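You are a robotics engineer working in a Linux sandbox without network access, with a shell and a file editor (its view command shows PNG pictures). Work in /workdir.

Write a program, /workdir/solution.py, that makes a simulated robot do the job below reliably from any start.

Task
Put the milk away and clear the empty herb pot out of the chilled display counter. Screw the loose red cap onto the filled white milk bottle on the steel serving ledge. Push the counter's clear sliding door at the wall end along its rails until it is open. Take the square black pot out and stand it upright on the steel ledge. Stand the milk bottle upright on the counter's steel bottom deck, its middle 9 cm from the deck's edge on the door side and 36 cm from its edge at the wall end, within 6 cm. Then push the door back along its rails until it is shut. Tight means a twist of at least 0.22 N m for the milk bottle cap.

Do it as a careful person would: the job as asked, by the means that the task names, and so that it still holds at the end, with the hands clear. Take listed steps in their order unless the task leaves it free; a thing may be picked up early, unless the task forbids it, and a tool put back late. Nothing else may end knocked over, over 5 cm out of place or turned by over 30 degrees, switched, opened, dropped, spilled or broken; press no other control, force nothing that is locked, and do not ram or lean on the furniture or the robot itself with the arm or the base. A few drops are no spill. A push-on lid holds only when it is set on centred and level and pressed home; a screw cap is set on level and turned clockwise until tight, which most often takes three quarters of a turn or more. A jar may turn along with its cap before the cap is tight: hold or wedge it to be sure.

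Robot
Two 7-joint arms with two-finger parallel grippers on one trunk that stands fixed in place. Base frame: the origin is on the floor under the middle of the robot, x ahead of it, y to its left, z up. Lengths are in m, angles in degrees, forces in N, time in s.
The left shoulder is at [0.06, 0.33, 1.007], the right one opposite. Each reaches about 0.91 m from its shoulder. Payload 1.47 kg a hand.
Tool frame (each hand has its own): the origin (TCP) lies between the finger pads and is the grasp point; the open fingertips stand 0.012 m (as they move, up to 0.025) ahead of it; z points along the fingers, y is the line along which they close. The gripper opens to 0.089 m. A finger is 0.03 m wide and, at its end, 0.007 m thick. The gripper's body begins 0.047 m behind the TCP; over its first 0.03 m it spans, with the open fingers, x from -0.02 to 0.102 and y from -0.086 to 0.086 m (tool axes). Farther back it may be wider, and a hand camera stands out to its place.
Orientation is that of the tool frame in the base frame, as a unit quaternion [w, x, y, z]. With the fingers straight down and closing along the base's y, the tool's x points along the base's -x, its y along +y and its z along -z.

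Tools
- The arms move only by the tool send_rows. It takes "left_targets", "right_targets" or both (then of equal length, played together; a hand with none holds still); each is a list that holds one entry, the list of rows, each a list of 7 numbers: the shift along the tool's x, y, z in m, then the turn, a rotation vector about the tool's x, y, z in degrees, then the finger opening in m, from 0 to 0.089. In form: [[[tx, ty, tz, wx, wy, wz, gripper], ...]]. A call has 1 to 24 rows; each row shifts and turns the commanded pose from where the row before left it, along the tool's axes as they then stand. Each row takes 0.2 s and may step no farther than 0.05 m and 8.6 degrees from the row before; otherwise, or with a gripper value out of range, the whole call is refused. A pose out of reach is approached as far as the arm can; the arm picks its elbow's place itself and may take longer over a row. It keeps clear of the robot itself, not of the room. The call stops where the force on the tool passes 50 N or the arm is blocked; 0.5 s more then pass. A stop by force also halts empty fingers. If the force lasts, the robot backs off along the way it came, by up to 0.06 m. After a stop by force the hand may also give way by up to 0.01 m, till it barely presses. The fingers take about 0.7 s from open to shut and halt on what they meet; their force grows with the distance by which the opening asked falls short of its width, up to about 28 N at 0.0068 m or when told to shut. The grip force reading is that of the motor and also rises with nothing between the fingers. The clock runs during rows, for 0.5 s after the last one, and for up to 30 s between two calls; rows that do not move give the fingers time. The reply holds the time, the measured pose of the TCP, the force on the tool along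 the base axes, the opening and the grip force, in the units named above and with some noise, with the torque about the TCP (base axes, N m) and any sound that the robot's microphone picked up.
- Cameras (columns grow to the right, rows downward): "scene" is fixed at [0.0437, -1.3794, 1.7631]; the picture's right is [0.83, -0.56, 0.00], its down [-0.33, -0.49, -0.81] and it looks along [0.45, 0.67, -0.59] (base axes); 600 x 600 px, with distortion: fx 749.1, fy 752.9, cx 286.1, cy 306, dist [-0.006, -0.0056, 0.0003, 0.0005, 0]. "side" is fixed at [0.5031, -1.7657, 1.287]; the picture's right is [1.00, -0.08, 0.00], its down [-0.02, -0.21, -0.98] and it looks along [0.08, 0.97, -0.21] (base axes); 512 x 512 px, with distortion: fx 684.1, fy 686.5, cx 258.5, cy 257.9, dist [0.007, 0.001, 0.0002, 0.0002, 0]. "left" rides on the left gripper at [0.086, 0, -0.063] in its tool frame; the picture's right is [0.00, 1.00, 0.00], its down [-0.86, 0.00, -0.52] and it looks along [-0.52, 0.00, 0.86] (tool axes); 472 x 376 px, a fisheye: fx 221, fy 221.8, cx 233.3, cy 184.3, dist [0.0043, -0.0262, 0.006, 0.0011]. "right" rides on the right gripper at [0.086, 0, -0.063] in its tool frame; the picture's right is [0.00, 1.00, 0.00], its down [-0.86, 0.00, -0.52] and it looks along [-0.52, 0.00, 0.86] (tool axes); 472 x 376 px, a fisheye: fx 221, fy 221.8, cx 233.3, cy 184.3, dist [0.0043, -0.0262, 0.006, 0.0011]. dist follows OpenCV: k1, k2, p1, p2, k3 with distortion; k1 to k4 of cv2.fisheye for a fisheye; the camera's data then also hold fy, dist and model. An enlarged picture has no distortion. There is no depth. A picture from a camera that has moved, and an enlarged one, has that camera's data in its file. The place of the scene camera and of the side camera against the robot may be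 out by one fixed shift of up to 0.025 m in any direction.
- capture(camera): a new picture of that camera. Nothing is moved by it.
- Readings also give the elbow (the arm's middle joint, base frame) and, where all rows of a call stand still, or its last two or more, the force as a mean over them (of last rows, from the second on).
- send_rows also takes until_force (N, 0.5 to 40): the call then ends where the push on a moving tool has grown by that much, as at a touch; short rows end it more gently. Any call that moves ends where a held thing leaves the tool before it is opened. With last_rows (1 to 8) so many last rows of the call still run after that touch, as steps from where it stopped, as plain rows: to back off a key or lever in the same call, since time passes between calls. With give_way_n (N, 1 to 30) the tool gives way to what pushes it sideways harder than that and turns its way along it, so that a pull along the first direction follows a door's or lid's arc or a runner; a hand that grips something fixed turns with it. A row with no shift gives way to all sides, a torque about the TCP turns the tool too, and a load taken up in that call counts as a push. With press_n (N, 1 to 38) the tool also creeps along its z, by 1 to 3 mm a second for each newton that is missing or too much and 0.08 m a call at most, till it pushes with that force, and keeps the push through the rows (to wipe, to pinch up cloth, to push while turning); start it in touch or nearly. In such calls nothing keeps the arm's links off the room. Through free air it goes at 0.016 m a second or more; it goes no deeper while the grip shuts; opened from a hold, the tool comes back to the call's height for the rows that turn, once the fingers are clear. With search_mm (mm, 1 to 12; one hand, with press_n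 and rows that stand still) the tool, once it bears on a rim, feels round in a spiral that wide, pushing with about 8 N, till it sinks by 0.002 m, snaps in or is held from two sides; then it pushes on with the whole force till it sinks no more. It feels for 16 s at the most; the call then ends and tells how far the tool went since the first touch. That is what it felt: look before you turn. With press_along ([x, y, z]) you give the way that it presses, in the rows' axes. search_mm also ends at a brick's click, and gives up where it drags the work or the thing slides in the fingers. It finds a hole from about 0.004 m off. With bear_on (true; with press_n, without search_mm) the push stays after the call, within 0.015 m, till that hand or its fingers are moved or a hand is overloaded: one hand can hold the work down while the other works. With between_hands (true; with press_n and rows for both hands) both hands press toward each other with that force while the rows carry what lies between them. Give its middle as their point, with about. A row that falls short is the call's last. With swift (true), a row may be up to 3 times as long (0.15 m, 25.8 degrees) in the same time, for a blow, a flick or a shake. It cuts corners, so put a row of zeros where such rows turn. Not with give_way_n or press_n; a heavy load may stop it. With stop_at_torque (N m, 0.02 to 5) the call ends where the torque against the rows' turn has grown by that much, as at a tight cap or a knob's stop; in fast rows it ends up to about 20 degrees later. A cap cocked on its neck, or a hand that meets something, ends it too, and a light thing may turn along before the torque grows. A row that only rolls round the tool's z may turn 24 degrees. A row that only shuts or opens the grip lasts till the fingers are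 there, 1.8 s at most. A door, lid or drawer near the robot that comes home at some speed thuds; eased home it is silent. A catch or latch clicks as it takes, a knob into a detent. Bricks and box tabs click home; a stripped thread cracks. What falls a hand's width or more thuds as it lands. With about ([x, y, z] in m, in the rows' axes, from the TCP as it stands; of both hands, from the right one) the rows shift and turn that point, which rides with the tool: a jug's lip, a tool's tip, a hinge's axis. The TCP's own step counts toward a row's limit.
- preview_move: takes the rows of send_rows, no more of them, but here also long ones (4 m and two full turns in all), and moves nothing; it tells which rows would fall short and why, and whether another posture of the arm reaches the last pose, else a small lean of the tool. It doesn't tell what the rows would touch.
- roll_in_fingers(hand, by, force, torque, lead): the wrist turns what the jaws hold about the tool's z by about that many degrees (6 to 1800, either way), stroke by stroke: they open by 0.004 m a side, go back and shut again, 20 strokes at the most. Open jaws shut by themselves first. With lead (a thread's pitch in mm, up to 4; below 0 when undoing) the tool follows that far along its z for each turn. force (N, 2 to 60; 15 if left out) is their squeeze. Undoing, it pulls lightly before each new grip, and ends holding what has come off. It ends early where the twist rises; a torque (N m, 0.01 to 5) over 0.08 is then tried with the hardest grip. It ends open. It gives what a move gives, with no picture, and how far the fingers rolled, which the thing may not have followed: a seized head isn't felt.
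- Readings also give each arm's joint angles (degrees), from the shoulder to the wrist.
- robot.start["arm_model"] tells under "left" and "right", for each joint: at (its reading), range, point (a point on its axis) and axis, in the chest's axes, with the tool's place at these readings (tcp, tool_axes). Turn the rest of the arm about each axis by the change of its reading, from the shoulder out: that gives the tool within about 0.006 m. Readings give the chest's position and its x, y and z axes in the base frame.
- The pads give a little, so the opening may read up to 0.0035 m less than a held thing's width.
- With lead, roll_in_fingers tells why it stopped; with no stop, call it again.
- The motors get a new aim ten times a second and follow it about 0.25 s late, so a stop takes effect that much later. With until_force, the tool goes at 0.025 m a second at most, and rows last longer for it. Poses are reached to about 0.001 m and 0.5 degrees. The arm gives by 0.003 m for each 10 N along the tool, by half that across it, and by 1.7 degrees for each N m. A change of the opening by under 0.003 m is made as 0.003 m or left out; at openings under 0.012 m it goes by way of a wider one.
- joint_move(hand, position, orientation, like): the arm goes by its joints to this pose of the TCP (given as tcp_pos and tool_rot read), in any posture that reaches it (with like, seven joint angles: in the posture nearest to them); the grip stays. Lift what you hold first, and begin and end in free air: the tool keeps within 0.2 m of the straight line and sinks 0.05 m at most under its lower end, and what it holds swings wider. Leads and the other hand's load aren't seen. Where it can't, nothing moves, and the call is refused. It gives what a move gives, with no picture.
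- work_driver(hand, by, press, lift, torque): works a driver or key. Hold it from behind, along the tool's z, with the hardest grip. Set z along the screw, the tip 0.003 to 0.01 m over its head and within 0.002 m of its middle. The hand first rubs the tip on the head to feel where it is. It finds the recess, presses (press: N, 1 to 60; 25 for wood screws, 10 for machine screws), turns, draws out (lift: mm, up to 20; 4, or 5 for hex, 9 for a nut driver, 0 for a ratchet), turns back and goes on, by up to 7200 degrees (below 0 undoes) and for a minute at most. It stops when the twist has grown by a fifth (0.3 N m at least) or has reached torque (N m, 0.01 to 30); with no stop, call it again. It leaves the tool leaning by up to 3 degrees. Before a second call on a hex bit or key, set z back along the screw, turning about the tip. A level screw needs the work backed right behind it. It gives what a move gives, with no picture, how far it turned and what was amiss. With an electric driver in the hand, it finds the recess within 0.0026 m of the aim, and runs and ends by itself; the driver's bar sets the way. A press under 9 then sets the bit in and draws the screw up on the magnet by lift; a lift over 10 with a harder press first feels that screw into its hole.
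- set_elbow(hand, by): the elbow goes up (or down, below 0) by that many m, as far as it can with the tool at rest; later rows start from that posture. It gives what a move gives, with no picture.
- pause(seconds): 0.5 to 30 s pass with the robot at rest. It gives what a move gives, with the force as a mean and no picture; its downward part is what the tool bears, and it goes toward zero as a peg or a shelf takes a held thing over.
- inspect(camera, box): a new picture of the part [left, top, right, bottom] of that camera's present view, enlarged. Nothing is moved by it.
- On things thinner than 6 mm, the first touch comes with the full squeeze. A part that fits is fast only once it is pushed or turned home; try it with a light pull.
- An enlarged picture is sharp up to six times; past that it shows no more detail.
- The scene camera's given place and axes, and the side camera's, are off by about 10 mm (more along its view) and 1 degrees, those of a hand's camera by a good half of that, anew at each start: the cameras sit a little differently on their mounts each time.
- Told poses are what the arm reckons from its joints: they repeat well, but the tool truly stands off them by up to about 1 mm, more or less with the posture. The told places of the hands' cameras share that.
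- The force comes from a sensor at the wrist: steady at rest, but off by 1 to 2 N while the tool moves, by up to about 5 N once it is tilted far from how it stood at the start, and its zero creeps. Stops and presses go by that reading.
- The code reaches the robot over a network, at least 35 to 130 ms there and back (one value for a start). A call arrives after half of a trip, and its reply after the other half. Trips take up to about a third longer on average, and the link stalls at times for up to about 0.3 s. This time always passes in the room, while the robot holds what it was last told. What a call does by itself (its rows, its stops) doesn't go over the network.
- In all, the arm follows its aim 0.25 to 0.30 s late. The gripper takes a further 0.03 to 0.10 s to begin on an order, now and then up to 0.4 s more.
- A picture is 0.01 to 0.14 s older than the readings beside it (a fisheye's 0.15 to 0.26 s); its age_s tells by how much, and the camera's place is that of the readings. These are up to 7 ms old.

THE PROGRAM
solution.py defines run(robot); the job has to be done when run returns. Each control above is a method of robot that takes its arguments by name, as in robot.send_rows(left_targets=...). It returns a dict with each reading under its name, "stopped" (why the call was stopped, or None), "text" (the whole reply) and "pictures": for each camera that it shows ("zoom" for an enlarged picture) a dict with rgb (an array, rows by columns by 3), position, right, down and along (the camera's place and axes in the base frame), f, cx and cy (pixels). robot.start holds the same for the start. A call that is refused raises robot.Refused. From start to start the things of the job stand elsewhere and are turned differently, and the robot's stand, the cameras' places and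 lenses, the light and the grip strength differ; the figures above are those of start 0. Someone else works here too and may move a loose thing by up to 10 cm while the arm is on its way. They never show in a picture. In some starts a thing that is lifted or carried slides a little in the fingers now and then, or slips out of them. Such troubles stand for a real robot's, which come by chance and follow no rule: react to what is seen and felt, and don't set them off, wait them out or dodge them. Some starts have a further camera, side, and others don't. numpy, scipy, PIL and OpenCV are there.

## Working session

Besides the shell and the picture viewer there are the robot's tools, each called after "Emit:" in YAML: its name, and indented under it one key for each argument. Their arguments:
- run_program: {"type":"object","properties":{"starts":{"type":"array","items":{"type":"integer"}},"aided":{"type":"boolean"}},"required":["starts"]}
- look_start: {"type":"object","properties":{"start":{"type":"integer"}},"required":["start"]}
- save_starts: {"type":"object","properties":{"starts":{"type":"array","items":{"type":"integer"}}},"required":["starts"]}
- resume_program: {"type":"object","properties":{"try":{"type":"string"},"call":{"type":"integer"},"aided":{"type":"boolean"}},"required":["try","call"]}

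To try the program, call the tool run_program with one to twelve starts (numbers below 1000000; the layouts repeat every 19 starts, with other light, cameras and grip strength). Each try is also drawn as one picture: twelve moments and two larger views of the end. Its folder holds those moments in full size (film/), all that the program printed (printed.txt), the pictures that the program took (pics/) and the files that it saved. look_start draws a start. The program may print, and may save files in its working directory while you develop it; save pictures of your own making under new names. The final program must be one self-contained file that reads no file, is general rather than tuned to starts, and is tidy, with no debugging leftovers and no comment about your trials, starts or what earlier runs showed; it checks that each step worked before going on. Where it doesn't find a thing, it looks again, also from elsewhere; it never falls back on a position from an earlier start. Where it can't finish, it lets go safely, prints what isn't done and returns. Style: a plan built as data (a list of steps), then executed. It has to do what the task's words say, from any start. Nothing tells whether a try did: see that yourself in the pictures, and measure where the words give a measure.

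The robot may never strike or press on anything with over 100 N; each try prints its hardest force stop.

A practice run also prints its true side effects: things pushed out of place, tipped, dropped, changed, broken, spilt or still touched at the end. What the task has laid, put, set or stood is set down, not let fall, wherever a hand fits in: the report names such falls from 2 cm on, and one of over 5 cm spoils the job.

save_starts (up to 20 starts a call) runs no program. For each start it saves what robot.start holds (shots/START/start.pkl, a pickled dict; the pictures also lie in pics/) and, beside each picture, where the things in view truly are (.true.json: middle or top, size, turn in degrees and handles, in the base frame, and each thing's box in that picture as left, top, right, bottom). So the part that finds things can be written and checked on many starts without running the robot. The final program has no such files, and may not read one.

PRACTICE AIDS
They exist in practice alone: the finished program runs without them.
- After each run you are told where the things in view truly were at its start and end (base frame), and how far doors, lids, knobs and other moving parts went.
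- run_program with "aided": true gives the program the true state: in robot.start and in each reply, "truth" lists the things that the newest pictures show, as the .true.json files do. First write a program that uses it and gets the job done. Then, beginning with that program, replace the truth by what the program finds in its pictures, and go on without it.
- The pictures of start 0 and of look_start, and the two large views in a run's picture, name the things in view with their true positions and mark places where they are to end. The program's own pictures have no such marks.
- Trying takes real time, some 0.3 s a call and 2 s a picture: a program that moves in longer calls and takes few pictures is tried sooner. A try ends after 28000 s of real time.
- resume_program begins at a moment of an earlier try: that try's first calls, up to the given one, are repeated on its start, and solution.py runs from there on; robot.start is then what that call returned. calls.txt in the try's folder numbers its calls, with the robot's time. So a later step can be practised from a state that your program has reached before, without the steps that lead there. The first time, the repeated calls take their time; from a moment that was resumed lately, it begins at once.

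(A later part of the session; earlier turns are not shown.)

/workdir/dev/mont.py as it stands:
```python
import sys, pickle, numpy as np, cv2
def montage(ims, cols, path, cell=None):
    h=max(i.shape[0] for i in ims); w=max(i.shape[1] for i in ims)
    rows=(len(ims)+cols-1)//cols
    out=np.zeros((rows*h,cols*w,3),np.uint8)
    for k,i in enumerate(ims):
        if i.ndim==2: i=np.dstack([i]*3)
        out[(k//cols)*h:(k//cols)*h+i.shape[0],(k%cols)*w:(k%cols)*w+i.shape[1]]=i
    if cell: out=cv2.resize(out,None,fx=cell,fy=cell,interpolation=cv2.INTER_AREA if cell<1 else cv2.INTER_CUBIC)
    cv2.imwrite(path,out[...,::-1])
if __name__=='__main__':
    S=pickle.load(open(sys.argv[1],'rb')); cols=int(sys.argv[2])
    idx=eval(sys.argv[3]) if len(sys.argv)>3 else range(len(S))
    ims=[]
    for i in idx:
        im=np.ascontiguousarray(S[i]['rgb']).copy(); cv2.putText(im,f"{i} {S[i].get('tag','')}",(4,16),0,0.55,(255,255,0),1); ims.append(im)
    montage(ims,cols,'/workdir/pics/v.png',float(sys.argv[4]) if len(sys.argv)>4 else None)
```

```bash
cd /workdir; cat dev/src/h_routes.py; sed -n 1,175p dev/src/i_job.py
```

```text
# --------------------------------------------------------------------------- grasps and paths

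HOVER, UNDER_SHELF, OVER_RAIL = 0.01, 0.007, RAIL_TOP + 0.035
CAP_GRIP, CAP_CARRIED = 0.0255, LEDGE_TOP + BOTTLE_HEIGHT + 0.07
GRIP_WIDTHS = {"cap": (0.036, 0.046), "bottle": (0.072, 0.081), "pot": (0.05, 0.085)}


def approaches(hands, grasp, opening, cost, near):
    """Routes that come down from behind to a pose near the grasp and go in along the fingers."""
    before = backed(grasp, near)
    return [Route(hand, [shifted(backed(before, back), rise * UP), before, grasp], opening, cost + extra)
            for hand in hands for back, rise, extra in ((0.09, 0.05, 0.0), (0.03, 0.13, 0.2))]


def cap_grasps(cap, counter):
    return [route for heading in range(0, 360, 20) for route in approaches(
        HANDS, Pose(cap.foot + CAP_GRIP * UP, aim(counter.yaw + heading, 90)), 0.066, 0.0, 0.045)]


def bottle_grasps(bottle, counter, hands=HANDS, height=0.12):
    return [route for heading in range(-90, 91, 10) for pitch in (4, 10) for route in approaches(
        hands, Pose(bottle.foot + height * UP, aim(counter.yaw + heading, pitch)), WIDE_OPEN, 0.0, 0.075)]


def pot_grasps(pot, counter):
    """Grasps across two faces of the pot or, less gladly, askew or across two corners."""
    routes = []
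    for face, askew in itertools.product(range(0, 360, 90), (0, -5, 5, -10, 10, -16, 16, 38, 45, 52)):
        heading = pot.yaw + face + askew
        for pitch, depth in ((2, 0.042), (3, 0.036), (4, 0.03), (12, 0.03), (22, 0.022), (35, 0.018),
                             (50, 0.016), (70, 0.02), (90, 0.024)):
            if (askew == 0 if pitch > 60 else abs(wrapped(heading - counter.yaw)) < 95):
                grasp = Pose(pot.foot + (POT_HEIGHT - depth) * UP, aim(heading, pitch, pitch < 45))
                cost = min(abs(askew) / 14, 1.4) + min(pitch, 50) / 100 + 0.8 * (pitch > 45)
                routes += approaches(HANDS, grasp, WIDE_OPEN, cost, 0.07)
    return routes


def fallen_grasps(thing):
    """Grasps with which a thing that lies, or the cap upside down, can be given a quarter turn."""
    footward = heading_of(-thing.axis)
    if thing.kind is not CAP:
        leans = (0, -15, 15) if thing.kind is POT else (0, -18, 18, -36, 36)
        height = 0.1 if thing.kind is POT else 0.12
        return [route for dip, lean, camera_up in itertools.product((-20, -8, 4, 16, 30, 45, 60), leans, (False, True))
                for route in approaches(HANDS, Pose(
                    thing.foot + (height + max(dip, 0) / 2000) * thing.axis,
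                    turn(math.radians(lean) * thing.axis) @ aim(footward, 90 - dip, camera_up)),
                    WIDE_OPEN, abs(dip) / 100 + abs(lean) / 30 + camera_up, 0.07)]
    shallow = [(dip, -0.0115, 0.0065 + dip / 2800) for dip in (22, 32, 42)]
    if thing.tilt > 135:
        holds = [(aim(heading, dip, dip < 45), *offsets) for heading in range(0, 360, 20)
                 for dip, *offsets in [*shallow, (70, -0.003, 0.021)]]
    else:
        holds = ([(aim(footward, dip), 0.0, 0.018) for dip in (20, 30)]
                 + [(aim(footward, 90 - dip, False), *offsets) for dip, *offsets in shallow])
    return [route for R, across, ahead in holds
            for route in approaches(HANDS, Pose(thing.middle - R @ [across, 0.0, ahead], R), 0.066, 0.0, 0.045)]


def grasps(thing, counter):
    if thing.tilt > 45:
        return fallen_grasps(thing)
    return {"cap": cap_grasps, "bottle": bottle_grasps, "pot": pot_grasps}[thing.kind.name](thing, counter)


def crowding(places):
    """The cost of a pot on the ledge near the milk's way, given where the things are to stand."""
    if "pot" not in places or places["pot"][0] > RAIL_BACK:
        return 0.0
    low, high = sorted([places["bottle"][1] if "bottle" in places else -0.55, MILK_GOAL[1]])
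    gap = max(low - places["pot"][1], places["pot"][1] - high)
    return np.clip(12 * (0.28 - gap), 0.0, 3.0)


def paths_along_ledge(name, places):
    """Paths of a thing's foot, with their costs, to other places on the ledge."""
    (x, y, _), low = places[name], LEDGE_TOP + HOVER
    return [([(x, y, low), (LEDGE_MIDDLE, place, low), (LEDGE_MIDDLE, place, LEDGE_TOP)],
             2 * abs(place - y) + crowding({**places, name: (LEDGE_MIDDLE, place)}))
            for place in steps(-0.86, -0.1, 0.04)]


def paths_out(name, places):
    """Paths over the rail to places on the ledge that leave the milk's way free, or to the deck's front."""
    x, y, _ = places[name]
    clear, inside, outside = min(x, SHELF_EDGES[0][0] + 0.02), min(x, RAIL_BACK + 0.06), LEDGE_DEPTH - 0.06
    share = (x - clear) / max(x - inside, 0.01)
    deck, ledge = DECK_TOP + HOVER, LEDGE_TOP + HOVER
    paths = []
    for gate in steps(-0.46, -0.11, 0.07):
        for place in {gate, -0.11, -0.18, -0.63, -0.72}:
            feet = [(x, y, deck), (clear, y + share * (gate - y), deck), (inside, gate, deck + 0.022),
                    (inside, gate, OVER_RAIL), (outside, gate, OVER_RAIL), (outside - 0.01, gate, ledge),
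                    (LEDGE_MIDDLE, place, ledge), (LEDGE_MIDDLE, place, LEDGE_TOP)]
            paths.append((feet, abs(gate - y) + abs(place - gate) + crowding({**places, name: feet[-1]})))
        if x > DECK_FRONT + 0.06:
            feet = [(x, y, deck), (DECK_FRONT + 0.05, gate, deck), (DECK_FRONT + 0.05, gate, DECK_TOP)]
            paths.append((feet, 4 + 3 * abs(gate + 0.3)))
    return paths


def paths_in(name, places):
    """Paths over the rail and low over the deck to the milk's place."""
    x, y, _ = places[name]
    inside, outside = RAIL_BACK + 0.06, LEDGE_DEPTH - 0.06
    deck, ledge = DECK_TOP + UNDER_SHELF, LEDGE_TOP + HOVER
    end = [(*MILK_GOAL, deck), (*MILK_GOAL, DECK_TOP)]
    if x > RAIL_BACK:
        return [([(x, y, deck)] + end, 0.0)]
    return [([(x, y, ledge), (outside, gate, ledge), (outside, gate, OVER_RAIL), (inside, gate, OVER_RAIL),
              (inside + 0.01, gate, deck)] + end, abs(gate - y) + abs(gate - MILK_GOAL[1]))
            for gate in (-0.3, -0.36, -0.405, -0.44)]


def paths_down(name, places):
    """Paths to the nearest places on the ledge or the deck."""
    x, y, z = places[name]
    paths = []
    for depth, floor in ((LEDGE_MIDDLE, LEDGE_TOP), (max(x, DECK_FRONT + 0.03), DECK_TOP)):
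        crossing = LEDGE_DEPTH - 0.04 < max(x, depth) and min(x, depth) < RAIL_BACK + 0.04
        for high, aside in itertools.product({max(z, floor + 2 * HOVER, OVER_RAIL * crossing), max(z, OVER_RAIL)},
                                             (0.0, -0.05, 0.05, -0.11, 0.11, -0.18, 0.18)):
            feet = [(x, y, high)] + [(depth, y + aside, height) for height in (high, floor + HOVER, floor)]
            paths.append((feet, 4 * (abs(depth - x) + abs(aside) + high - floor)))
    return paths


def path_gaps(thing, feet, solids):
    """How near the upright thing comes to the solids at each point along a path of its foot."""
    centres, radii = beads({"cap": [(0.0 * UP, CAP_HEIGHT * UP, CAP_RADIUS)], "pot": [(0.03 * UP, 0.12 * UP, 0.036)],
                            "bottle": [(0.02 * UP, 0.158 * UP, BOTTLE_RADIUS), (0.16 * UP, 0.212 * UP, CAP_RADIUS)]
                            }[thing.kind.name])
    places = np.vstack([np.linspace(a, b, 20) for a, b in zip([thing.place, *feet], feet)])
    return (gaps(places[:, None] + centres, solids) - radii).min(1)


def righting(thing, pose):
    """The turn that stands a held thing upright or, where it is upside down, lays it on its side."""
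    if thing.tilt > 135:
        return turn(math.pi / 2 * unit(np.cross(UP, pose.R[:, 2])))
    return turn(math.radians(thing.tilt) * unit(np.cross(thing.axis, UP) + 1e-12))


def carries(hand, arm, pose, posture, thing, paths, cost=0.0):
    """Routes for a hand that holds the thing: up, upright, along each path, turning on the way, and back off it."""
    upright = righting(thing, pose)
    righted = resting(thing.kind, np.zeros(3), upright @ thing.R)
    hold = Pose(righted.foot + upright @ (pose.p - thing.foot), upright @ pose.R)
    routes = []
    for feet, path_cost in paths:
        walked = np.cumsum(np.linalg.norm(np.diff([thing.place, *feet], axis=0)[:, :2], axis=1)) + (thing.tilt > 45)
        straight = wrapped(heading_of(feet[-1] - arm.shoulder) - heading_of(hold.R[:, 2]))
        for swing in {0.0, *(straight + aside for aside in (0, -20, 20, -45, 45, *[-60, 60, -80, 80] * (thing.tilt > 45)))}:
            turns = [spin(swing * share) for share in walked / max(walked[-1], 0.01)]
            keys = [Pose(foot + R @ hold.p, R @ hold.R) for foot, R in zip(feet, turns)]
            lifted = Pose(at_height(pose.p, max(pose.p[2], keys[0].p[2])), pose.R)
            before, placed = backed(keys[-1], 0.075), righted.turned(turns[-1], np.zeros(3)).shifted(feet[-1])
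            for back, rise, extra in ((0.08, 0.05, 0.0), (0.02, 0.13, 0.2)):
                routes.append(Route(hand, [pose, lifted, *keys, before, shifted(backed(before, back), rise * UP)],
                                    WIDE_OPEN, cost + path_cost + extra + abs(swing) / 150, posture, placed))
    return routes


def door_pushes(room, arms, goal):
    """Routes that take the handle loosely between the fingers and push it to the goal or part of the way."""
    def at_handle(arm, door, pitch, most):
        swing = np.clip(wrapped(heading_of(room.handle(door) - arm.shoulder) - room.counter.yaw), -most, most)
        R = room.counter.R @ turn(math.radians(swing) * DOOR_UP) @ aim(0, pitch)
        return backed(Pose(room.handle(door) + 0.012 * room.counter.R @ DOOR_UP, R), 0.009)

    stops = [goal] + [stop for stop in DOOR_TRAVEL * np.array([0.35, 0.5, 0.65])
                      if abs(goal - stop) < abs(goal - room.door) - 0.07]
    routes = []
    for hand, stop, pitch, most in itertools.product(HANDS, stops, (30, 38, 46), (0, 12, 24)):
        first, middle, last = (at_handle(arms[hand], door, pitch, most)
                               for door in (room.door, (room.door + stop) / 2, stop))
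        cost = most / 60 + abs(pitch - 34) / 40 + (stop != goal) * (3 + 3 * abs(stop - DOOR_TRAVEL / 2))
        routes.append(Route(hand, [backed(first, 0.075), first, middle, last, backed(last, 0.075)],
                            0.034, cost, note=stop))
    return routes


def viewpoints(body, hand, points, headings, distance):
    """Poses in which the hand's camera looks down at the points, for each (heading, cost)."""
    lens, routes = body.lenses[hand], []
    gaze = lens.R @ unit([0.0, -0.2, 1.0])
    for (heading, cost), farther, (pitch, camera_up) in itertools.product(
            headings, (0.0, 0.07), ((90, False), (72, False), (58, False), (40, True), (24, True))):
        R = aim(heading, pitch, camera_up)
        pose = Pose(points.mean(0) - R @ (lens.p + (distance + farther) * gaze), R)
        view = body.view_at(hand, pose)
        hidden = 1 - view.shows(view.project(points)).mean()
        routes.append(Route(hand, [pose], WIDE_OPEN, cost + 5 * farther + 4 * hidden, note=heading))
    return routes
# --------------------------------------------------------------------------- looking, reaching and carrying

ATTEMPTS = 4
UPRIGHT = 20


class Job:
    """What the robot knows of the room, and the motions that the steps are made of."""

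    def __init__(self, robot):
        self.body, self.room = Body(robot), None
        self.rests = {}         # hand: the posture in which it is out of the way
        self.holds = {}         # hand: the thing that it holds, in the tool's frame
        self.barred = []        # (hand, posture) that an arm did not get to
        self.sightings = []     # (view, thing, edges) of the cap and the bottle

    # ---- planning and free moves

    def solids(self, hand, without=(), other_rests=False):
        """What a hand must keep clear of; an idle other arm may be taken to have gone to rest."""
        other = OTHER[hand]
        posture, margin = self.body.posture(other), 0.0
        if other_rests and other not in self.holds:
            posture, margin = self.rests.get(other, posture), 0.02
        without = [*without, *(thing.kind.name for thing in self.holds.values())]
        held = thing_solids(self.held(other)) if other in self.holds else []
        return (self.room.solids(without) + [PLATFORM] + held
                + arm_solids(self.body.arms[other], posture, self.body.openings[other], margin))

    def choose(self, routes, without=(), extra_cost=lambda choice: 0.0):
        """The routes that can be driven, best first, each in its best posture."""
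        def sort(route):
            return route.hand, route.opening, len(route.keys)

        def cost(choice):
            return choice.cost + extra_cost(choice) + sum(
                8 * max(0.0, 1 - np.linalg.norm((choice.trail[0] - posture) * JOINT_WEIGHTS))
                for hand, posture in self.barred if hand == choice.route.hand and choice.route.start is None)

        choices, best = [], {}
        for (hand, _, _), group in itertools.groupby(sorted(routes, key=sort), sort):
            choices += rehearse(self.body.arms[hand], self.body.posture(hand), list(group),
                                self.solids(hand, without, other_rests=True))
        for choice in sorted((choice._replace(cost=cost(choice)) for choice in choices), key=lambda c: c.cost):
            best.setdefault(id(choice.route), choice)
        return list(best.values())

    def travel(self, hand, goal):
        """Take an empty hand through free air to a posture."""
        arm, hop = self.body.arms[hand], 0.75
        for _ in range(ATTEMPTS):
            start, opening, solids = self.body.posture(hand), self.body.openings[hand], self.solids(hand)
            if np.linalg.norm((goal - start) * JOINT_WEIGHTS) < 0.02:
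                return
            ways = (way_through_air(arm, start, goal, opening, solids, margin) for margin in (0.05, 0.035, 0.02))
            way = next(filter(None, ways), None)
            if way is None:
                break
            hops = [posture for a, b in zip([start] + way, way) for posture in np.linspace(
                a, b, 2 + int(np.linalg.norm((b - a) * JOINT_WEIGHTS) / hop))[1:]]
            if all(self.body.hop(hand, posture) for posture in hops):
                return
            hop *= 0.6
        self.barred.append((hand, goal))
        raise Trouble(f"the {hand} arm does not get to its place")

    def rest(self, hand):
        if hand not in self.holds and np.abs(self.body.posture(hand) - self.rests[hand]).max() > 0.35:
            self.travel(hand, self.rests[hand])

    def begin(self, choice):
        """Bring a hand to the first key of its route, with the other one out of the way."""
        hand = choice.route.hand
        self.rest(OTHER[hand])
        self.travel(hand, choice.trail[0])
        if abs(self.body.openings[hand] - choice.route.opening) > 0.003:
            self.body.grip(hand, choice.route.opening)
        self.body.glide(hand, choice.route.keys[:1])

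    # ---- looking

    def view_from(self, hands, points, headings, distance):
        """Aim a hand's camera at the points; gives the route taken, or None where no hand gets there."""
        choices = self.choose([route for hand in hands
                               for route in viewpoints(self.body, hand, points, headings, distance)])
        if not choices:
            return None
        self.begin(choices[0])
        return choices[0].route

    def sight(self, hand, guess, reach):
        """The thing as measured in an enlarged picture of where it should be, or None."""
        lies = 45 < guess.tilt < 135
        parts = guess.kind.parts if lies else guess.kind.parts[:1]
        view = self.body.zoom(hand, np.vstack([guess.points(part.vertices) for part in parts]))
        if view is None:
            return None
        if lies or guess.kind is POT:
            thing, share = measure_resting(view, guess, 1.5 * reach)
            needed = SHAPE_SHOWS
        else:
            thing, edges, share = measure_red(view, guess, reach)
            needed = guess.kind.share
        LOG(*KEEP(view, guess, thing, share))
        LOG("sight", hand, guess.kind.name, round(share, 2), np.round(self.room.counter.to_local(thing.middle), 4), "yaw", round(thing.yaw), "tilt", round(thing.tilt), CHECK(thing))
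        if share < needed or abs(thing.foot[2] - guess.foot[2]) > 0.008:
            return None
        thing = thing._replace(foot=at_height(thing.foot, guess.foot[2]))
        if not lies and guess.kind is not POT:
            self.sightings.append((view, thing, edges))
        return right_way_round(view, thing) if guess.kind is CAP and "cap" in self.room.fallen else thing

    def search(self, hand, view, kind, spotter):
        """The first of the likeliest places in a picture that bears a closer look, or None."""
        guesses = sorted((found for places in self.room.floors(kind) for found in spotter(view, kind, places)),
                         key=lambda found: -found[0])
        return next(filter(None, (self.sight(hand, guess, 0.018) for _, guess in guesses[:3])), None)

    def look(self, hand, kind):
        """Look for a thing from where the hand is, first at its last place; notes and gives it, or None."""
        last = self.room.things.get(kind.name)
        thing = last and self.sight(hand, last._replace(kind=kind), 0.012)
        if kind.name in self.room.fallen:
            view = self.body.picture(hand)
            images = tones(view, kind)
            found = [thing] + [self.search(hand, view, kind, spotter) for spotter in (spot, spot_lying)]
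            LOG("fallen", [other and round(shape_scores(view, images, other)[0], 2) for other in found])
            thing = max(filter(None, found), default=None,
                        key=lambda other: shape_scores(view, images, other)[0] + 0.05 * (other is found[0]))
        elif thing is None:
            thing = self.search(hand, self.body.picture(hand), kind, spot)
        if thing:
            self.room.things[kind.name] = thing
        return thing

    def find(self, kind, hands=()):
        """Look for a thing with these hands where they are, then from one viewpoint after another."""
        for hand in hands:
            if self.look(hand, kind):
                return self.room.things[kind.name]
        free = [hand for hand in HANDS if hand not in self.holds]
        for place, heading in self.room.lookouts(kind):
            headings = [(self.room.counter.yaw + heading + aside, abs(aside) / 40) for aside in (0, -20, 20, -45, 45)]
            route = self.view_from(free, resting(kind, place).points(), headings, 0.36 if kind is POT else 0.3)
            if route and self.look(route.hand, kind):
                return self.room.things[kind.name]
        self.room.fallen.add(kind.name)
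        raise Trouble(f"the {kind.name} is not to be seen")

    # ---- taking hold

    def reach(self, choice, name, eye):
        """Bring the open fingers round the thing, looking at it before each stretch.

        Gives the way back, and whether the hand is there.
        """
        hand, planned = choice.route.hand, self.room.things[name]
        self.begin(choice)
        passed = []
        for key in choice.route.keys[1:3]:
            thing = self.look(eye, planned.kind)
            if thing is None or not alike(thing, planned, 0.012, 10):
                return passed, False
            passed.insert(0, self.body.pose(hand))
            if self.body.creep(hand, shifted(key, thing.middle - planned.middle), 4.5):
                return passed, False
        return passed, True

    def pick(self, name, plan, eye=None):
        """Take hold of a thing by the route that plan() gives; returns the hand and its way back."""
        for _ in range(ATTEMPTS + 2):
            choice = plan()
            if choice is None:
                raise Trouble(f"there is no way to get at the {name}")
            LOG("pick", name, choice.route.hand, "heading", round(wrapped(heading_of(choice.route.keys[2].R[:, 2]) - self.room.counter.yaw)), "dip", round(math.degrees(math.asin(np.clip(-choice.route.keys[2].R[2, 2], -1, 1)))), "clearance", round(choice.clearance, 3), "cost", round(choice.cost, 2), np.degrees(choice.trail[-1]).round().astype(int).tolist())
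```

```bash
cd /workdir; sed -n 176,400p dev/src/i_job.py; cat dev/src/j_steps.py
```

```text
            hand, before = choice.route.hand, self.room.things[name]
            way_back, there = self.reach(choice, name, eye or hand)
            if there:
                self.body.grip(hand, 0.0)
                self.note_hold(hand, gripped(self.room.things[name], self.body.pose(hand)))
                if self.grips(hand):
                    return hand, way_back
            self.release(hand, way_back, choice.route.opening)
            if way_back or self.room.things[name] is before:
                self.find(before.kind, [eye or hand])
        raise Trouble(f"the {name} cannot be gripped")

    def note_hold(self, hand, thing):
        tool = self.body.pose(hand)
        self.holds[hand] = Thing(thing.kind, (thing.foot - tool.p) @ tool.R, tool.R.T @ thing.R)

    def held(self, hand):
        """The thing in a hand, as it now stands in the room."""
        tool = self.body.pose(hand)
        return self.holds[hand].turned(tool.R, np.zeros(3)).shifted(tool.p)

    def grips(self, hand):
        low, high = GRIP_WIDTHS[self.holds[hand].kind.name]
        return low < self.body.width(hand) < high

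    def has_slid(self, hand, marks):
        """Look at the held thing; where it lies otherwise in the fingers than it did, note that."""
        view = self.body.picture(hand)
        thing = slid(view, self.held(hand), marks, self.body.pose(hand))
        LOG(*HELD(self, hand, view, thing))
        if thing:
            self.note_hold(hand, thing)
        return thing is not None

    def release(self, hand, way_back, opening=WIDE_OPEN):
        if self.holds.pop(hand, None) or self.body.openings[hand] != opening:
            self.body.grip(hand, opening)
        self.body.glide(hand, way_back)

    # ---- carrying

    def bear(self, hand, keys, pace=0.022):
        """Move what the hand holds through the poses; gives whether it came along unhindered, as it was held."""
        marks = [] if self.holds[hand].kind is CAP else top_marks(self.body.picture(hand), self.held(hand))
        for key in keys:
            here = self.body.pose(hand)
            distance, angle = apart(here, key)
            count = math.ceil(max(distance - 0.001, (angle - 0.5) / 400) / 0.13)
            for pose in between(here, key, np.linspace(0, 1, count + 1)[1:]):
                stopped = self.body.glide(hand, [pose], pace)
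                if not self.grips(hand) or (marks and self.has_slid(hand, marks)) or stopped:
                    return False
        return True

    def set_down(self, hand, key):
        """Lower the held thing until its support is felt."""
        for _ in range(ATTEMPTS):
            before = self.body.force(hand)[2]
            touched = self.body.creep(hand, shifted(key, -0.012 * UP), 4.0, pace=0.002)
            if not touched or self.body.force(hand)[2] - before > 1.5 or self.body.pose(hand).p[2] < key.p[2] + 0.003:
                return

    def clear_paths(self, thing, paths, without=()):
        """Those of the paths on which the thing itself touches nothing, dearer where it comes close."""
        name, counter = thing.kind.name, self.room.counter
        solids = self.room.solids([name, "ledge", "rail", "deck", *without])
        places = {other: counter.to_local(found.place)
                  for other, found in {**self.room.things, name: thing}.items() if other not in without}
        clear = []
        for feet, cost in paths(name, places):
            gap = path_gaps(thing, counter.to_base(feet), solids)
            if gap[-1] > 0.004 and gap.min() > min(0.012, gap[0] - 0.003, gap[-1] - 0.008):
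                clear.append((counter.to_base(feet), cost + 4 * np.mean(np.maximum(0, 1 - gap / AMPLE))))
        return clear

    def best_carry(self, routes, without=()):
        """The best route that leaves its thing upright, or lying where a hand gets at it again; or None."""
        return next((choice for choice in self.choose(routes, without) if choice.route.note.tilt < UPRIGHT
                     or self.choose(grasps(choice.route.note, self.room.counter), ["cap"])), None)

    def carry(self, hand, paths):
        """Stand the held thing at the end of one of the paths and let go; gives whether that was done."""
        thing = self.held(hand)
        choice = self.best_carry(carries(hand, self.body.arms[hand], self.body.pose(hand), self.body.posture(hand),
                                         thing, self.clear_paths(thing, paths)))
        if choice is None:
            return False
        _, *way, placed, before, away = choice.route.keys
        LOG("carry", thing.kind.name, "to", np.round(self.room.counter.to_local(choice.route.note.place), 3), "clearance", round(choice.clearance, 3), "cost", round(choice.cost, 2), np.degrees(choice.trail[-1]).round().astype(int).tolist())
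        if not self.bear(hand, way):
            return False
        self.set_down(hand, placed)
        self.release(hand, [before, away])
        self.room.things[thing.kind.name] = choice.route.note
        return True

    def let_go(self, hand):
        """Stand what the hand still holds on the nearest free place, open the fingers and draw back."""
        def borne():
            thing = self.held(hand)
            return self.grips(hand) and (thing.place[2] > self.room.under(thing)[2] + 0.002 or 5 < thing.tilt < 80)

        for _ in range(ATTEMPTS):
            if borne() and self.carry(hand, paths_down):
                return
        thing = self.held(hand)
        if borne():
            self.set_down(hand, shifted(self.body.pose(hand), self.room.under(thing) - thing.place))
        if not self.grips(hand) or thing.tilt > 5:
            self.room.fallen.add(thing.kind.name)
            thing = resting(thing.kind, self.room.under(thing))
        self.room.things[thing.kind.name] = thing
        self.body.grip(hand, WIDE_OPEN)
        here = self.body.pose(hand)
        ways = [[here, backed(here, near), shifted(backed(here, near + back), rise * UP)]
                for near, back, rise in ((0.075, 0.08, 0.05), (0.075, 0.02, 0.13), (0.075, 0.02, 0.02), (0.04, 0, 0))]
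        choices = self.choose([Route(hand, keys, WIDE_OPEN, 0.5 * rank, self.body.posture(hand))
                               for rank, keys in enumerate(ways)])
        del self.holds[hand]
        self.body.glide(hand, choices[0].route.keys if choices else ways[-1])

    def plan_transfer(self, name, paths, without=()):
        """A good pair of a route to the thing and a route on with it, or None."""
        thing, ignored = self.room.things[name], [name, *without]
        paths = self.clear_paths(thing, paths, without)
        if not paths:
            return None
        best, best_cost = None, np.inf
        for pick in self.choose(grasps(thing, self.room.counter), ignored):
            hand, posture = pick.route.hand, pick.trail[-1]
            if pick.cost + min(cost for _, cost in paths) > best_cost - 0.7:
                break
            routes = carries(hand, self.body.arms[hand], pick.route.keys[-1], posture, thing, paths, pick.cost)
            carry = self.best_carry([route for route in routes if route.cost < best_cost], ignored)
            if carry and carry.cost < best_cost:
                best, best_cost = (pick, carry), carry.cost
        return best

    def make_room(self, name, choices):
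        """Move a thing along the ledge, out of the way of these routes; gives whether that could be done."""
        counter, carried = self.room.counter, choices[-1].route.note
        solids = [solid for choice in choices for posture in choice.trail[::2]
                  for solid in arm_solids(self.body.arms[choice.route.hand], posture, choice.route.opening)]

        def paths(name, places):
            if carried and carried.kind is POT:
                places = {**places, "pot": counter.to_local(carried.place)}
            return [(feet, cost) for feet, cost in paths_along_ledge(name, places)
                    if path_gaps(self.room.things[name], counter.to_base(feet[-1:]), solids)[-1] > 0.045]

        return self.plan_transfer(name, paths) and self.transfer(name, paths)

    def with_room(self, plan, hindrance):
        """The first of the routes that plan(without) gives; a thing that hinders them much is moved first."""
        choices = plan(())
        if hindrance and (not choices or choices[-1].cost > 2.0):
            freer = plan((hindrance,))
            if freer and (not choices or freer[-1].cost < choices[-1].cost - 1.3):
                LOG("make room", choices and choices[-1].cost, freer[-1].cost)
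                if self.make_room(hindrance, freer):
                    choices = plan(())
        return choices[0] if choices else None

    def transfer(self, name, paths, hindrance=None):
        """Pick a thing up and stand it at the end of one of its paths, or nearby if it lay; then look at it."""
        def fitting():
            return paths if self.room.things[name].tilt < UPRIGHT else paths_down

        hand, _ = self.pick(name, lambda: self.with_room(
            lambda without: self.plan_transfer(name, fitting(), without), hindrance))
        if not self.carry(hand, fitting()):
            self.let_go(hand)
        return self.find(self.room.things[name].kind, [hand])

    def bring(self, name, paths, hindrance, in_place):
        """Move a thing until it is seen upright and in its place."""
        for _ in range(ATTEMPTS):
            thing = self.room.things[name]
            if thing.tilt < UPRIGHT and in_place(thing):
                return
            self.transfer(name, paths, hindrance)
        raise Trouble(f"the {name} does not stand where it should")
# --------------------------------------------------------------------------- the steps

TIGHT_TWIST, THREAD_PITCH = 0.42, 3.0
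HANDLE_PLAY = 0.022


def locate_counter(job):
    """Find the counter roughly, and a resting place for each arm beside it."""
    body = job.body
    views = list(body.first_views.values())
    counter, score = find_counter(views)
    for rise, swing in ((0.06, 25), (0.0, -50)):
        if score > 0.6:
            break
        for hand in HANDS:
            here = body.pose(hand)
            body.glide(hand, [Pose(here.p + rise * UP, spin(swing) @ here.R)])
            views.append(body.picture(hand))
        counter, score = find_counter(views)
    LOG("counter", counter.origin.round(4), round(counter.yaw, 2), round(score, 2))
    if score < 0.4:
        raise Trouble("the counter is not to be seen")
    job.room = Room(counter)
    for hand, side in zip(HANDS, (1, -1)):
        places = [body.arms[hand].shoulder + [ahead, side * out, 0.12]
                  for ahead, out in ((0.25, 0.08), (0.22, 0.0), (0.15, 0.2))]
        choices = job.choose([Route(hand, [Pose(place, aim(0, 90, False))], WIDE_OPEN, 0.3 * rank)
                              for rank, place in enumerate(places)])
        if not choices:
            raise Trouble(f"the {hand} arm has no place to rest")
        job.rests[hand] = choices[0].trail[0]


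def survey(job):
    """See the cap and the bottle from several sides, to learn how the hand cameras sit."""
    body, room = job.body, job.room
    views = list(body.first_views.values())
    job.sightings.clear()
    for kind in (CAP, OPEN_BOTTLE):
        job.find(kind, HANDS)
    for hand in HANDS:
        used = []
        for share in (0.5, 0.9, 0.1):
            cap, collar = room.things["cap"].points(), room.things["bottle"].points()
            points = np.vstack([cap] * round(20 - 20 * share) + [collar] * round(30 * share))
            headings = [(heading, sum(3 * max(0.0, 1 - abs(wrapped(heading - other)) / 60) for other in used))
                        for heading in room.counter.yaw + np.arange(-120, 121, 15)]
            route = job.view_from([hand], points, headings, 0.33)
            if route:
                used.append(route.note)
                views.append(body.picture(hand))
                for kind in (CAP, OPEN_BOTTLE):
                    job.look(hand, kind)
    body.mounts, things = calibrate(job.sightings, body.mounts)
    LOG("mounts", {h: (np.round(m[:3] * 1000, 1).tolist(), np.degrees(m[3:]).round(2).tolist()) for h, m in body.mounts.items()}, [CHECK(t) for t in things.values()])
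    room.things.update(things)
    room.counter, score = refine_counter([view.mounted(body.mounts[view.hand]) for view in views],
                                         room.counter, (0.012, 0.006, 0.003))
    LOG("counter", room.counter.origin.round(4), round(room.counter.yaw, 2), round(score, 2))
    if score < 0.4:
        raise Trouble("the counter's edges do not show well enough")


def roll_room(arm, posture):
    """How far the wrist can still turn the tool clockwise, and the other way."""
    tool, _, axes = arm.forward(posture[None])
    up, down = math.degrees(arm.high[6] - posture[6]), math.degrees(posture[6] - arm.low[6])
    return (up, down) if axes[0, 6] @ tool.R[0, :, 2] > 0 else (down, up)


def fetch_cap(job):
    """Pick the cap up from above and hold it over the bottle; gives the hand."""
    room = job.room

    def over_bottle(pose):
        return [Pose(at_height(place, CAP_CARRIED), pose.R) for place in (pose.p, room.things["bottle"].foot)]

    def plan(without):
        if room.things["cap"].tilt > UPRIGHT:
            raise Trouble("the cap does not lie top up")
        routes = [route._replace(keys=route.keys + ([] if without else over_bottle(route.keys[-1])))
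                  for route in cap_grasps(room.things["cap"], room.counter)]
        return job.choose(routes, ["cap", "ledge", *without], lambda choice: max(0.0, 300 - roll_room(
            job.body.arms[choice.route.hand], choice.trail[-1])[0]) / 400)[:1]

    if "cap" in room.fallen:
        job.find(CAP)
    job.bring("cap", paths_down, None, lambda cap: True)
    hand, _ = job.pick("cap", lambda: job.with_room(plan, "bottle"))
    if not job.bear(hand, over_bottle(job.body.pose(hand)), 0.03):
        raise Trouble("the cap does not stay in the fingers")
    return hand


def held_cap(job, hand):
    """Where the foot of the held cap lies, seen from the TCP, or None."""
    tool, guess = job.body.pose(hand), job.held(hand)
    cap, _, share = measure_red(job.body.zoom(hand, guess.points()), guess, 0.008)
    LOG("held cap", round(share, 2), np.round((cap.foot - tool.p) @ tool.R * 1000, 1))
    return cap.foot - tool.p if job.grips(hand) and share > 0.4 else None


def seat_cap(job, hand):
    """Set the held cap on the neck; gives whether it sits."""
    body = job.body
    over = body.pose(hand)
    for search in ({}, {"search_mm": 4}):
        bottle = job.look(hand, OPEN_BOTTLE)
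        offset = held_cap(job, hand)
        if bottle is None or offset is None:
            return False
        foot = bottle.foot - offset
        body.glide(hand, [Pose(foot + (BOTTLE_HEIGHT + 0.004) * UP, over.R)], 0.015)
        body.send(hand, np.zeros((10, 6)), press_n=7, **search)
        LOG("seat", np.round((body.pose(hand).p - foot) * 1000, 1))
        if body.pose(hand).p[2] - foot[2] < (SEATED_CAP_FOOT + BOTTLE_HEIGHT) / 2:
            return True
        body.glide(hand, [over])
    return False


def turn_cap(job, hand, untwisted):
    """Turn the seated cap clockwise, in as many strokes as it takes; gives the twist and the angle."""
    body, turned, short_turns = job.body, 0.0, 0

    def roll(angle, step, **options):
        count = math.ceil(abs(angle) / step)
        return body.send(hand, [[0, 0, 0, 0, 0, angle / count]] * count, **options)

    while True:
        twist, before = body.torque(hand)[2] - untwisted, body.pose(hand)
        ahead, behind = roll_room(body.arms[hand], body.posture(hand))
        if twist > TIGHT_TWIST or turned > 720 or not job.grips(hand):
            return twist, turned
        if ahead < 10:
            body.grip(hand, 0.054)
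            roll(-min(behind - 10, 200), 16)
            body.grip(hand, 0.0)
            turned += 10
            continue
        # A stop by torque springs back, so the last degrees are turned in short plain moves.
        if short_turns > 0 or twist > 0.12:
            roll(3, 1.5, press_n=5)
            short_turns -= 1
        else:
            short_turns = 5 if roll(min(ahead - 4, 96), 4, press_n=5, stop_at_torque=0.14) else 0
        turned += max(apart(before, body.pose(hand))[1], 2)


def screw_cap(job):
    """One hand holds the bottle while the other sets the cap on and turns it tight."""
    body, room = job.body, job.room
    hand = fetch_cap(job)

    def plan():
        grasps = bottle_grasps(room.things["bottle"], room.counter, [OTHER[hand]], 0.085)
        return next(iter(job.choose(grasps, ["bottle", "cap"])), None)

    holder, way_back = job.pick("bottle", plan, eye=hand)
    over = Pose(at_height(room.things["bottle"].foot, CAP_CARRIED), body.pose(hand).R)
    body.glide(hand, [over])
    untwisted = body.torque(hand)[2]
    if not seat_cap(job, hand):
        raise Trouble("the cap does not go onto the neck")
    seated = body.pose(hand)
    twist, turned = turn_cap(job, hand, untwisted)
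    sunk = seated.p[2] - body.pose(hand).p[2]
    LOG("turned", turned, "twist", round(twist, 2), "sunk", round(sunk * 1000, 1))
    if twist < TIGHT_TWIST or turned < 180 or sunk < 0.001:
        body.call("roll_in_fingers", hand=hand, by=-(min(turned, 300) + 90), force=28, lead=-THREAD_PITCH)
        raise Trouble("the cap does not come down tight")
    job.release(hand, [Pose(over.p, body.pose(hand).R)], 0.066)
    del room.things["cap"]
    room.things["bottle"] = job.held(holder)._replace(kind=CAPPED_BOTTLE)
    job.release(holder, way_back)


def stretch(choice):
    """The cost of a route on which the elbow comes near to straight."""
    return max(0.0, 55 - math.degrees(choice.trail[:, 3].min())) / 5


def push_door(job, goal):
    """Push the door by its handle until its end stop is felt, changing hands where one falls short."""
    body, room = job.body, job.room
    for _ in range(ATTEMPTS):
        choices = job.choose(door_pushes(room, body.arms, goal), ["door", "handle"], stretch)
        if not choices:
            raise Trouble("no hand reaches the door's handle")
        route = choices[0].route
        LOG("door", route.hand, route.note, "clearance", round(choices[0].clearance, 3), "cost", round(choices[0].cost, 2))
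        hand, (entry, first, middle, last, _) = route.hand, route.keys
        job.begin(choices[0])
        if body.creep(hand, first, 7) or abs(body.grip(hand, 0.0) - HANDLE_THICKNESS) > 0.006:
            job.release(hand, [entry], route.opening)
            raise Trouble("the door's handle is not where it should be")
        body.grip(hand, HANDLE_PLAY)
        onward = unit(last.p - first.p)
        play = (HANDLE_PLAY - HANDLE_THICKNESS) / 2
        at_end = route.note == goal
        stopped = body.glide(hand, [middle, shifted(last, (-0.025 if at_end else play) * onward)], 0.025)
        if at_end and not stopped:
            stopped = body.creep(hand, shifted(last, 0.03 * onward), 9, pace=0.003)
        short = (last.p - body.pose(hand).p) @ onward + play
        LOG("door short", round(short * 1000, 1), stopped)
        room.door = route.note - np.sign(goal - room.door) * short
        centred = shifted(body.pose(hand), -play * onward)
        body.glide(hand, [centred])
        job.release(hand, [backed(centred, 0.075)], route.opening)
        if at_end and stopped and abs(short) < 0.02:
            return
    raise Trouble("the door does not reach its end stop")


def see_bottle(job):
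    job.find(CAPPED_BOTTLE, HANDS)
    job.bring("bottle", paths_down, None, lambda bottle: True)


def take_pot_out(job):
    job.find(POT)
    job.bring("pot", paths_out, "bottle", job.room.on_ledge)


def put_milk_in(job):
    def in_place(bottle):
        off = job.room.counter.to_local(bottle.foot)[:2] - MILK_GOAL
        return np.linalg.norm(off) < 0.035 and off[0] > -0.014

    job.find(CAPPED_BOTTLE)
    job.bring("bottle", paths_in, "pot", in_place)


def clear_hands(job):
    for hand in HANDS:
        job.rest(hand)


# --------------------------------------------------------------------------- the plan

Step = namedtuple("Step", "what action arguments", defaults=((),))

PLAN = [
    Step("find the counter", locate_counter),
    Step("find the cap and the bottle", survey),
    Step("screw the cap onto the milk bottle", screw_cap),
    Step("see that the capped bottle stands", see_bottle),
    Step("push the door open", push_door, (DOOR_TRAVEL,)),
    Step("stand the herb pot on the ledge", take_pot_out),
    Step("stand the milk on the deck", put_milk_in),
    Step("push the door shut", push_door, (0.0,)),
    Step("see that the pot still stands on the ledge", take_pot_out),
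    Step("take the hands clear", clear_hands),
]


def attempt(job, action, *arguments):
    """Gives whether the action went through."""
    try:
        action(job, *arguments)
    except (Trouble, job.body.robot.Refused) as trouble:
        print(f"Trouble: {trouble}.")
        return False
    return True


def perform(job, step):
    """Try a step several times, putting down what the hands hold in between; gives whether it is done."""
    for _ in range(ATTEMPTS + 1):
        if attempt(job, step.action, *step.arguments):
            return True
        for hand in list(job.holds):
            attempt(job, Job.let_go, hand)
    return False


def run(robot):
    job = Job(robot)
    for number, step in enumerate(PLAN):
        if not perform(job, step):
            print("Not done:", "; ".join(left.what for left in PLAN[number:]))
            if len(job.rests) == len(HANDS):
                attempt(job, clear_hands)
            return
        print("Done:", step.what)
```

```bash
cd /workdir; grep -n "CAPPED\|TIGHT_CAP\|SCREWED\|SEATED" /tmp/src_010/*.py | head -30; cat dev/common.py; cat dev/t28.py; grep -n "sight.*bottle" runs/015_start105/log.txt | tail -30
```

```text
/tmp/src_010/a_head.py:41:TIGHT_CAP_FOOT = 0.217
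/tmp/src_010/a_log.py:37:        kind = [k for k in ("CAP", "OPEN_BOTTLE", "CAPPED_BOTTLE", "POT") if globals()[k] is thing.kind][0]
/tmp/src_010/c_find.py:103:SCREWED_CAP_LEVELS = [(height + TIGHT_CAP_FOOT, radius) for height, radius in CAP_LEVELS]
/tmp/src_010/c_find.py:113:CAPPED_BOTTLE = Kind("bottle", [Mark(red_tone, NEAR, (0.018, 0.224), (0.026, 0.2)),
/tmp/src_010/c_find.py:117:                     hoops(COLLAR + SCREWED_CAP_LEVELS), 0.6)
/tmp/src_010/j_steps.py:4:SEATED_CAP_FOOT = 0.2217
/tmp/src_010/j_steps.py:115:        if body.pose(hand).p[2] - foot[2] < (SEATED_CAP_FOOT + BOTTLE_HEIGHT) / 2:
/tmp/src_010/j_steps.py:174:    job.find(CAPPED_BOTTLE, [hand, holder])
import glob, json, pickle, sys, time, os
sys.path.insert(0,'/workdir/dev')
from mont import montage
exec(''.join(open(f).read() for f in sorted(glob.glob('/workdir/dev/src/*.py'))))
STARTS=sorted(int(d) for d in os.listdir('/workdir/shots'))
def start(i): return pickle.load(open(f'/workdir/shots/{i}/start.pkl','rb'))
def true(i):
    T={}
    for j in (i%19+19,i%19,i):
      for f in glob.glob(f'/workdir/shots/{j}/pics/*.true.json'):
        for t in json.load(open(f))['things']: T[t['name']]=t
    L=T['steel serving ledge']; o=np.array(L['top'])-spin(L['yaw'])@[0.065,-0.635,0]
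    F=Frame(o[0],o[1],L['yaw'])
    cap=np.array(T['milk bottle cap']['centre']) if 'milk bottle cap' in T else F.to_base([0.06,-0.573,0.718])
    return dict(counter=F,bottle=np.array(T['milk bottle']['centre']),cap=cap,pot=np.array(T['square herb pot']['centre']),potyaw=T['square herb pot']['yaw'],hascap='milk bottle cap' in T)
TOFILE=False
import builtins; print=builtins.print
def sights(pattern):
    out=[]
    for f in sorted(glob.glob(f'/workdir/runs/{pattern}/sights.pkl')):
        with open(f,'rb') as h:
            while True:
                try: s=pickle.load(h)
                except EOFError: break
                v=View.__new__(View); v.__dict__.update(s['view']); v.rgb=cv2.imdecode(v.rgb,1); v.told=Pose(*v.told)
                s['view']=v; s['run']=f.split('/')[-2]; s['cal']=not np.allclose(v.p,v.told.p); s['kind']=globals()[s['kind']]
                c=np.array(s['true']['centre']); s['foot']=c-[0,0,{'cap':0.008,'bottle':0.115,'pot':0.075}[s['kind'].name]]
                out.append(s)
    return out
def drawn(v,pts,col=(0,255,0)):
    im=v.rgb.copy()
    for p in v.project(pts):
        if np.all(np.abs(p)<5000): cv2.circle(im,tuple(int(round(x)) for x in p),1,col,-1)
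    return im
def sheet(ims,name,cols=5,size=250):
    ims=[cv2.resize(i,(size,size*i.shape[0]//i.shape[1]),interpolation=cv2.INTER_AREA) for i in ims]
    ims=[np.pad(i,((0,size-i.shape[0]),(0,0),(0,0))) for i in ims]
    ims+=[ims[0]*0]*(-len(ims)%cols)
    cv2.imwrite(f'/workdir/pics/{name}.png',np.vstack([np.hstack(ims[k:k+cols]) for k in range(0,len(ims),cols)])[...,::-1])
def helds(pattern):
    out=[]
    for f in sorted(glob.glob(f'/workdir/runs/{pattern}/held.pkl')):
        with open(f,'rb') as h:
            while True:
                try: s=pickle.load(h)
                except EOFError: break
                v=View.__new__(View); v.__dict__.update(s['view']); v.rgb=cv2.imdecode(v.rgb,1); v.told=Pose(*v.told)
                s['view']=v; s['run']=f.split('/')[-2]; s['tool']=Pose(*s['tool']); s['way']=[Pose(*k) for k in s['way']]
                out.append(s)
    return out
def V(d):
    v=View.__new__(View); v.__dict__.update(d); v.rgb=cv2.imdecode(v.rgb,1); v.told=Pose(*v.told); return v
def TH(t): return Thing(globals()[t[0]],t[1],t[2])
def records(pattern,name):
    out=[]
    for f in sorted(glob.glob(f'/workdir/runs/{pattern}/{name}.pkl')):
        with open(f,'rb') as h:
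            while True:
                try: s=pickle.load(h)
                except EOFError: break
                s['view']=V(s['view']); s['run']=f.split('/')[-2]
                for k in ('guess','found'):
                    if k in s: s[k]=TH(s[k])
                if 'tool' in s: s['tool']=Pose(*s['tool'])
                out.append(s)
    return out
def allpts(t): return np.vstack([t.points(p.vertices) for p in t.kind.parts])
def bright(im): return (255*(im/255.)**0.6).astype(np.uint8)
from common import *
ims=[bright(h['view'].rgb) for h in records('015_start107','held')[:4]]
for r in ('105','106'):
    S=records('015_start'+r,'sights'); S=S[-2:] if r=='105' else [S[-5],S[-1]]
    ims+=[drawn(s['view'],s['found'].points()) for s in S]
S=[s for s in records('015_start104','sights')][-8:]
print([(round(s['share'],2),round(s['found'].tilt)) for s in S])
ims+=[drawn(s['view'],s['found'].points()) for s in S[-4:]]
sheet(ims,'v',4,300)
338:   # sight left bottle 0.62 [ 0.0499 -0.4709  0.8252] yaw 0 tilt 0 
341:   # sight left bottle 0.98 [ 0.0429 -0.4707  0.823 ] yaw 0 tilt 0 
343:   # sight left bottle 0.71 [ 0.0718 -0.4785  0.8221] yaw 0 tilt 0 
345:   # sight left bottle 0.62 [ 0.05   -0.4711  0.8251] yaw 0 tilt 0 
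348:   # sight left bottle 0.61 [ 0.0468 -0.4695  0.8257] yaw 0 tilt 0 
350:   # sight left bottle 0.87 [ 0.0713 -0.4684  0.8224] yaw 0 tilt 0 
352:   # sight left bottle 0.61 [ 0.0498 -0.4708  0.8251] yaw 0 tilt 0 
355:   # sight left bottle 0.98 [ 0.0429 -0.4713  0.8238] yaw 0 tilt 0 
357:   # sight left bottle 0.9 [ 0.0717 -0.468   0.8227] yaw 0 tilt 0 
359:   # sight left bottle 0.61 [ 0.0501 -0.4708  0.8252] yaw 0 tilt 0 
363:   # sight left bottle 1.0 [ 0.0441 -0.4694  0.8241] yaw 0 tilt 0 
367:   # sight left bottle 0.98 [ 0.0427 -0.4704  0.8232] yaw 0 tilt 0 
369:   # sight left bottle 0.66 [ 0.0726 -0.4768  0.8212] yaw 0 tilt 0 
371:   # sight left bottle 0.59 [ 0.0473 -0.4692  0.8242] yaw 0 tilt 0 
374:   # sight left bottle 0.98 [ 0.0428 -0.4711  0.8232] yaw 0 tilt 0 
377:   # sight left bottle 0.98 [ 0.0422 -0.4715  0.8228] yaw 0 tilt 0 
379:   # sight left bottle 0.63 [ 0.0732 -0.477   0.8226] yaw 0 tilt 0 
381:   # sight left bottle 0.61 [ 0.0493 -0.472   0.8251] yaw 0 tilt 0 
384:   # sight left bottle 0.61 [ 0.047  -0.4717  0.8258] yaw 0 tilt 0 
386:   # sight left bottle 0.87 [ 0.0716 -0.4683  0.8232] yaw 0 tilt 0 
388:   # sight left bottle 0.61 [ 0.0493 -0.4711  0.8252] yaw 0 tilt 0 
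391:   # sight left bottle 0.98 [ 0.0431 -0.4712  0.8229] yaw 0 tilt 0 
393:   # sight left bottle 0.66 [ 0.0719 -0.4774  0.8222] yaw 0 tilt 0 
395:   # sight left bottle 0.61 [ 0.0492 -0.4713  0.8251] yaw 0 tilt 0 
398:   # sight left bottle 0.97 [ 0.0426 -0.4718  0.8229] yaw 0 tilt 0 
400:   # sight left bottle 0.67 [ 0.0727 -0.4775  0.822 ] yaw 0 tilt 0 
402:   # sight left bottle 0.61 [ 0.0505 -0.471   0.825 ] yaw 0 tilt 0 
406:   # sight left bottle 0.98 [ 0.0432 -0.4714  0.823 ] yaw 0 tilt 0 
408:   # sight left bottle 0.66 [ 0.0714 -0.4772  0.8223] yaw 0 tilt 0 
410:   # sight left bottle 0.61 [ 0.0481 -0.4714  0.8248] yaw 0 tilt 0 
```

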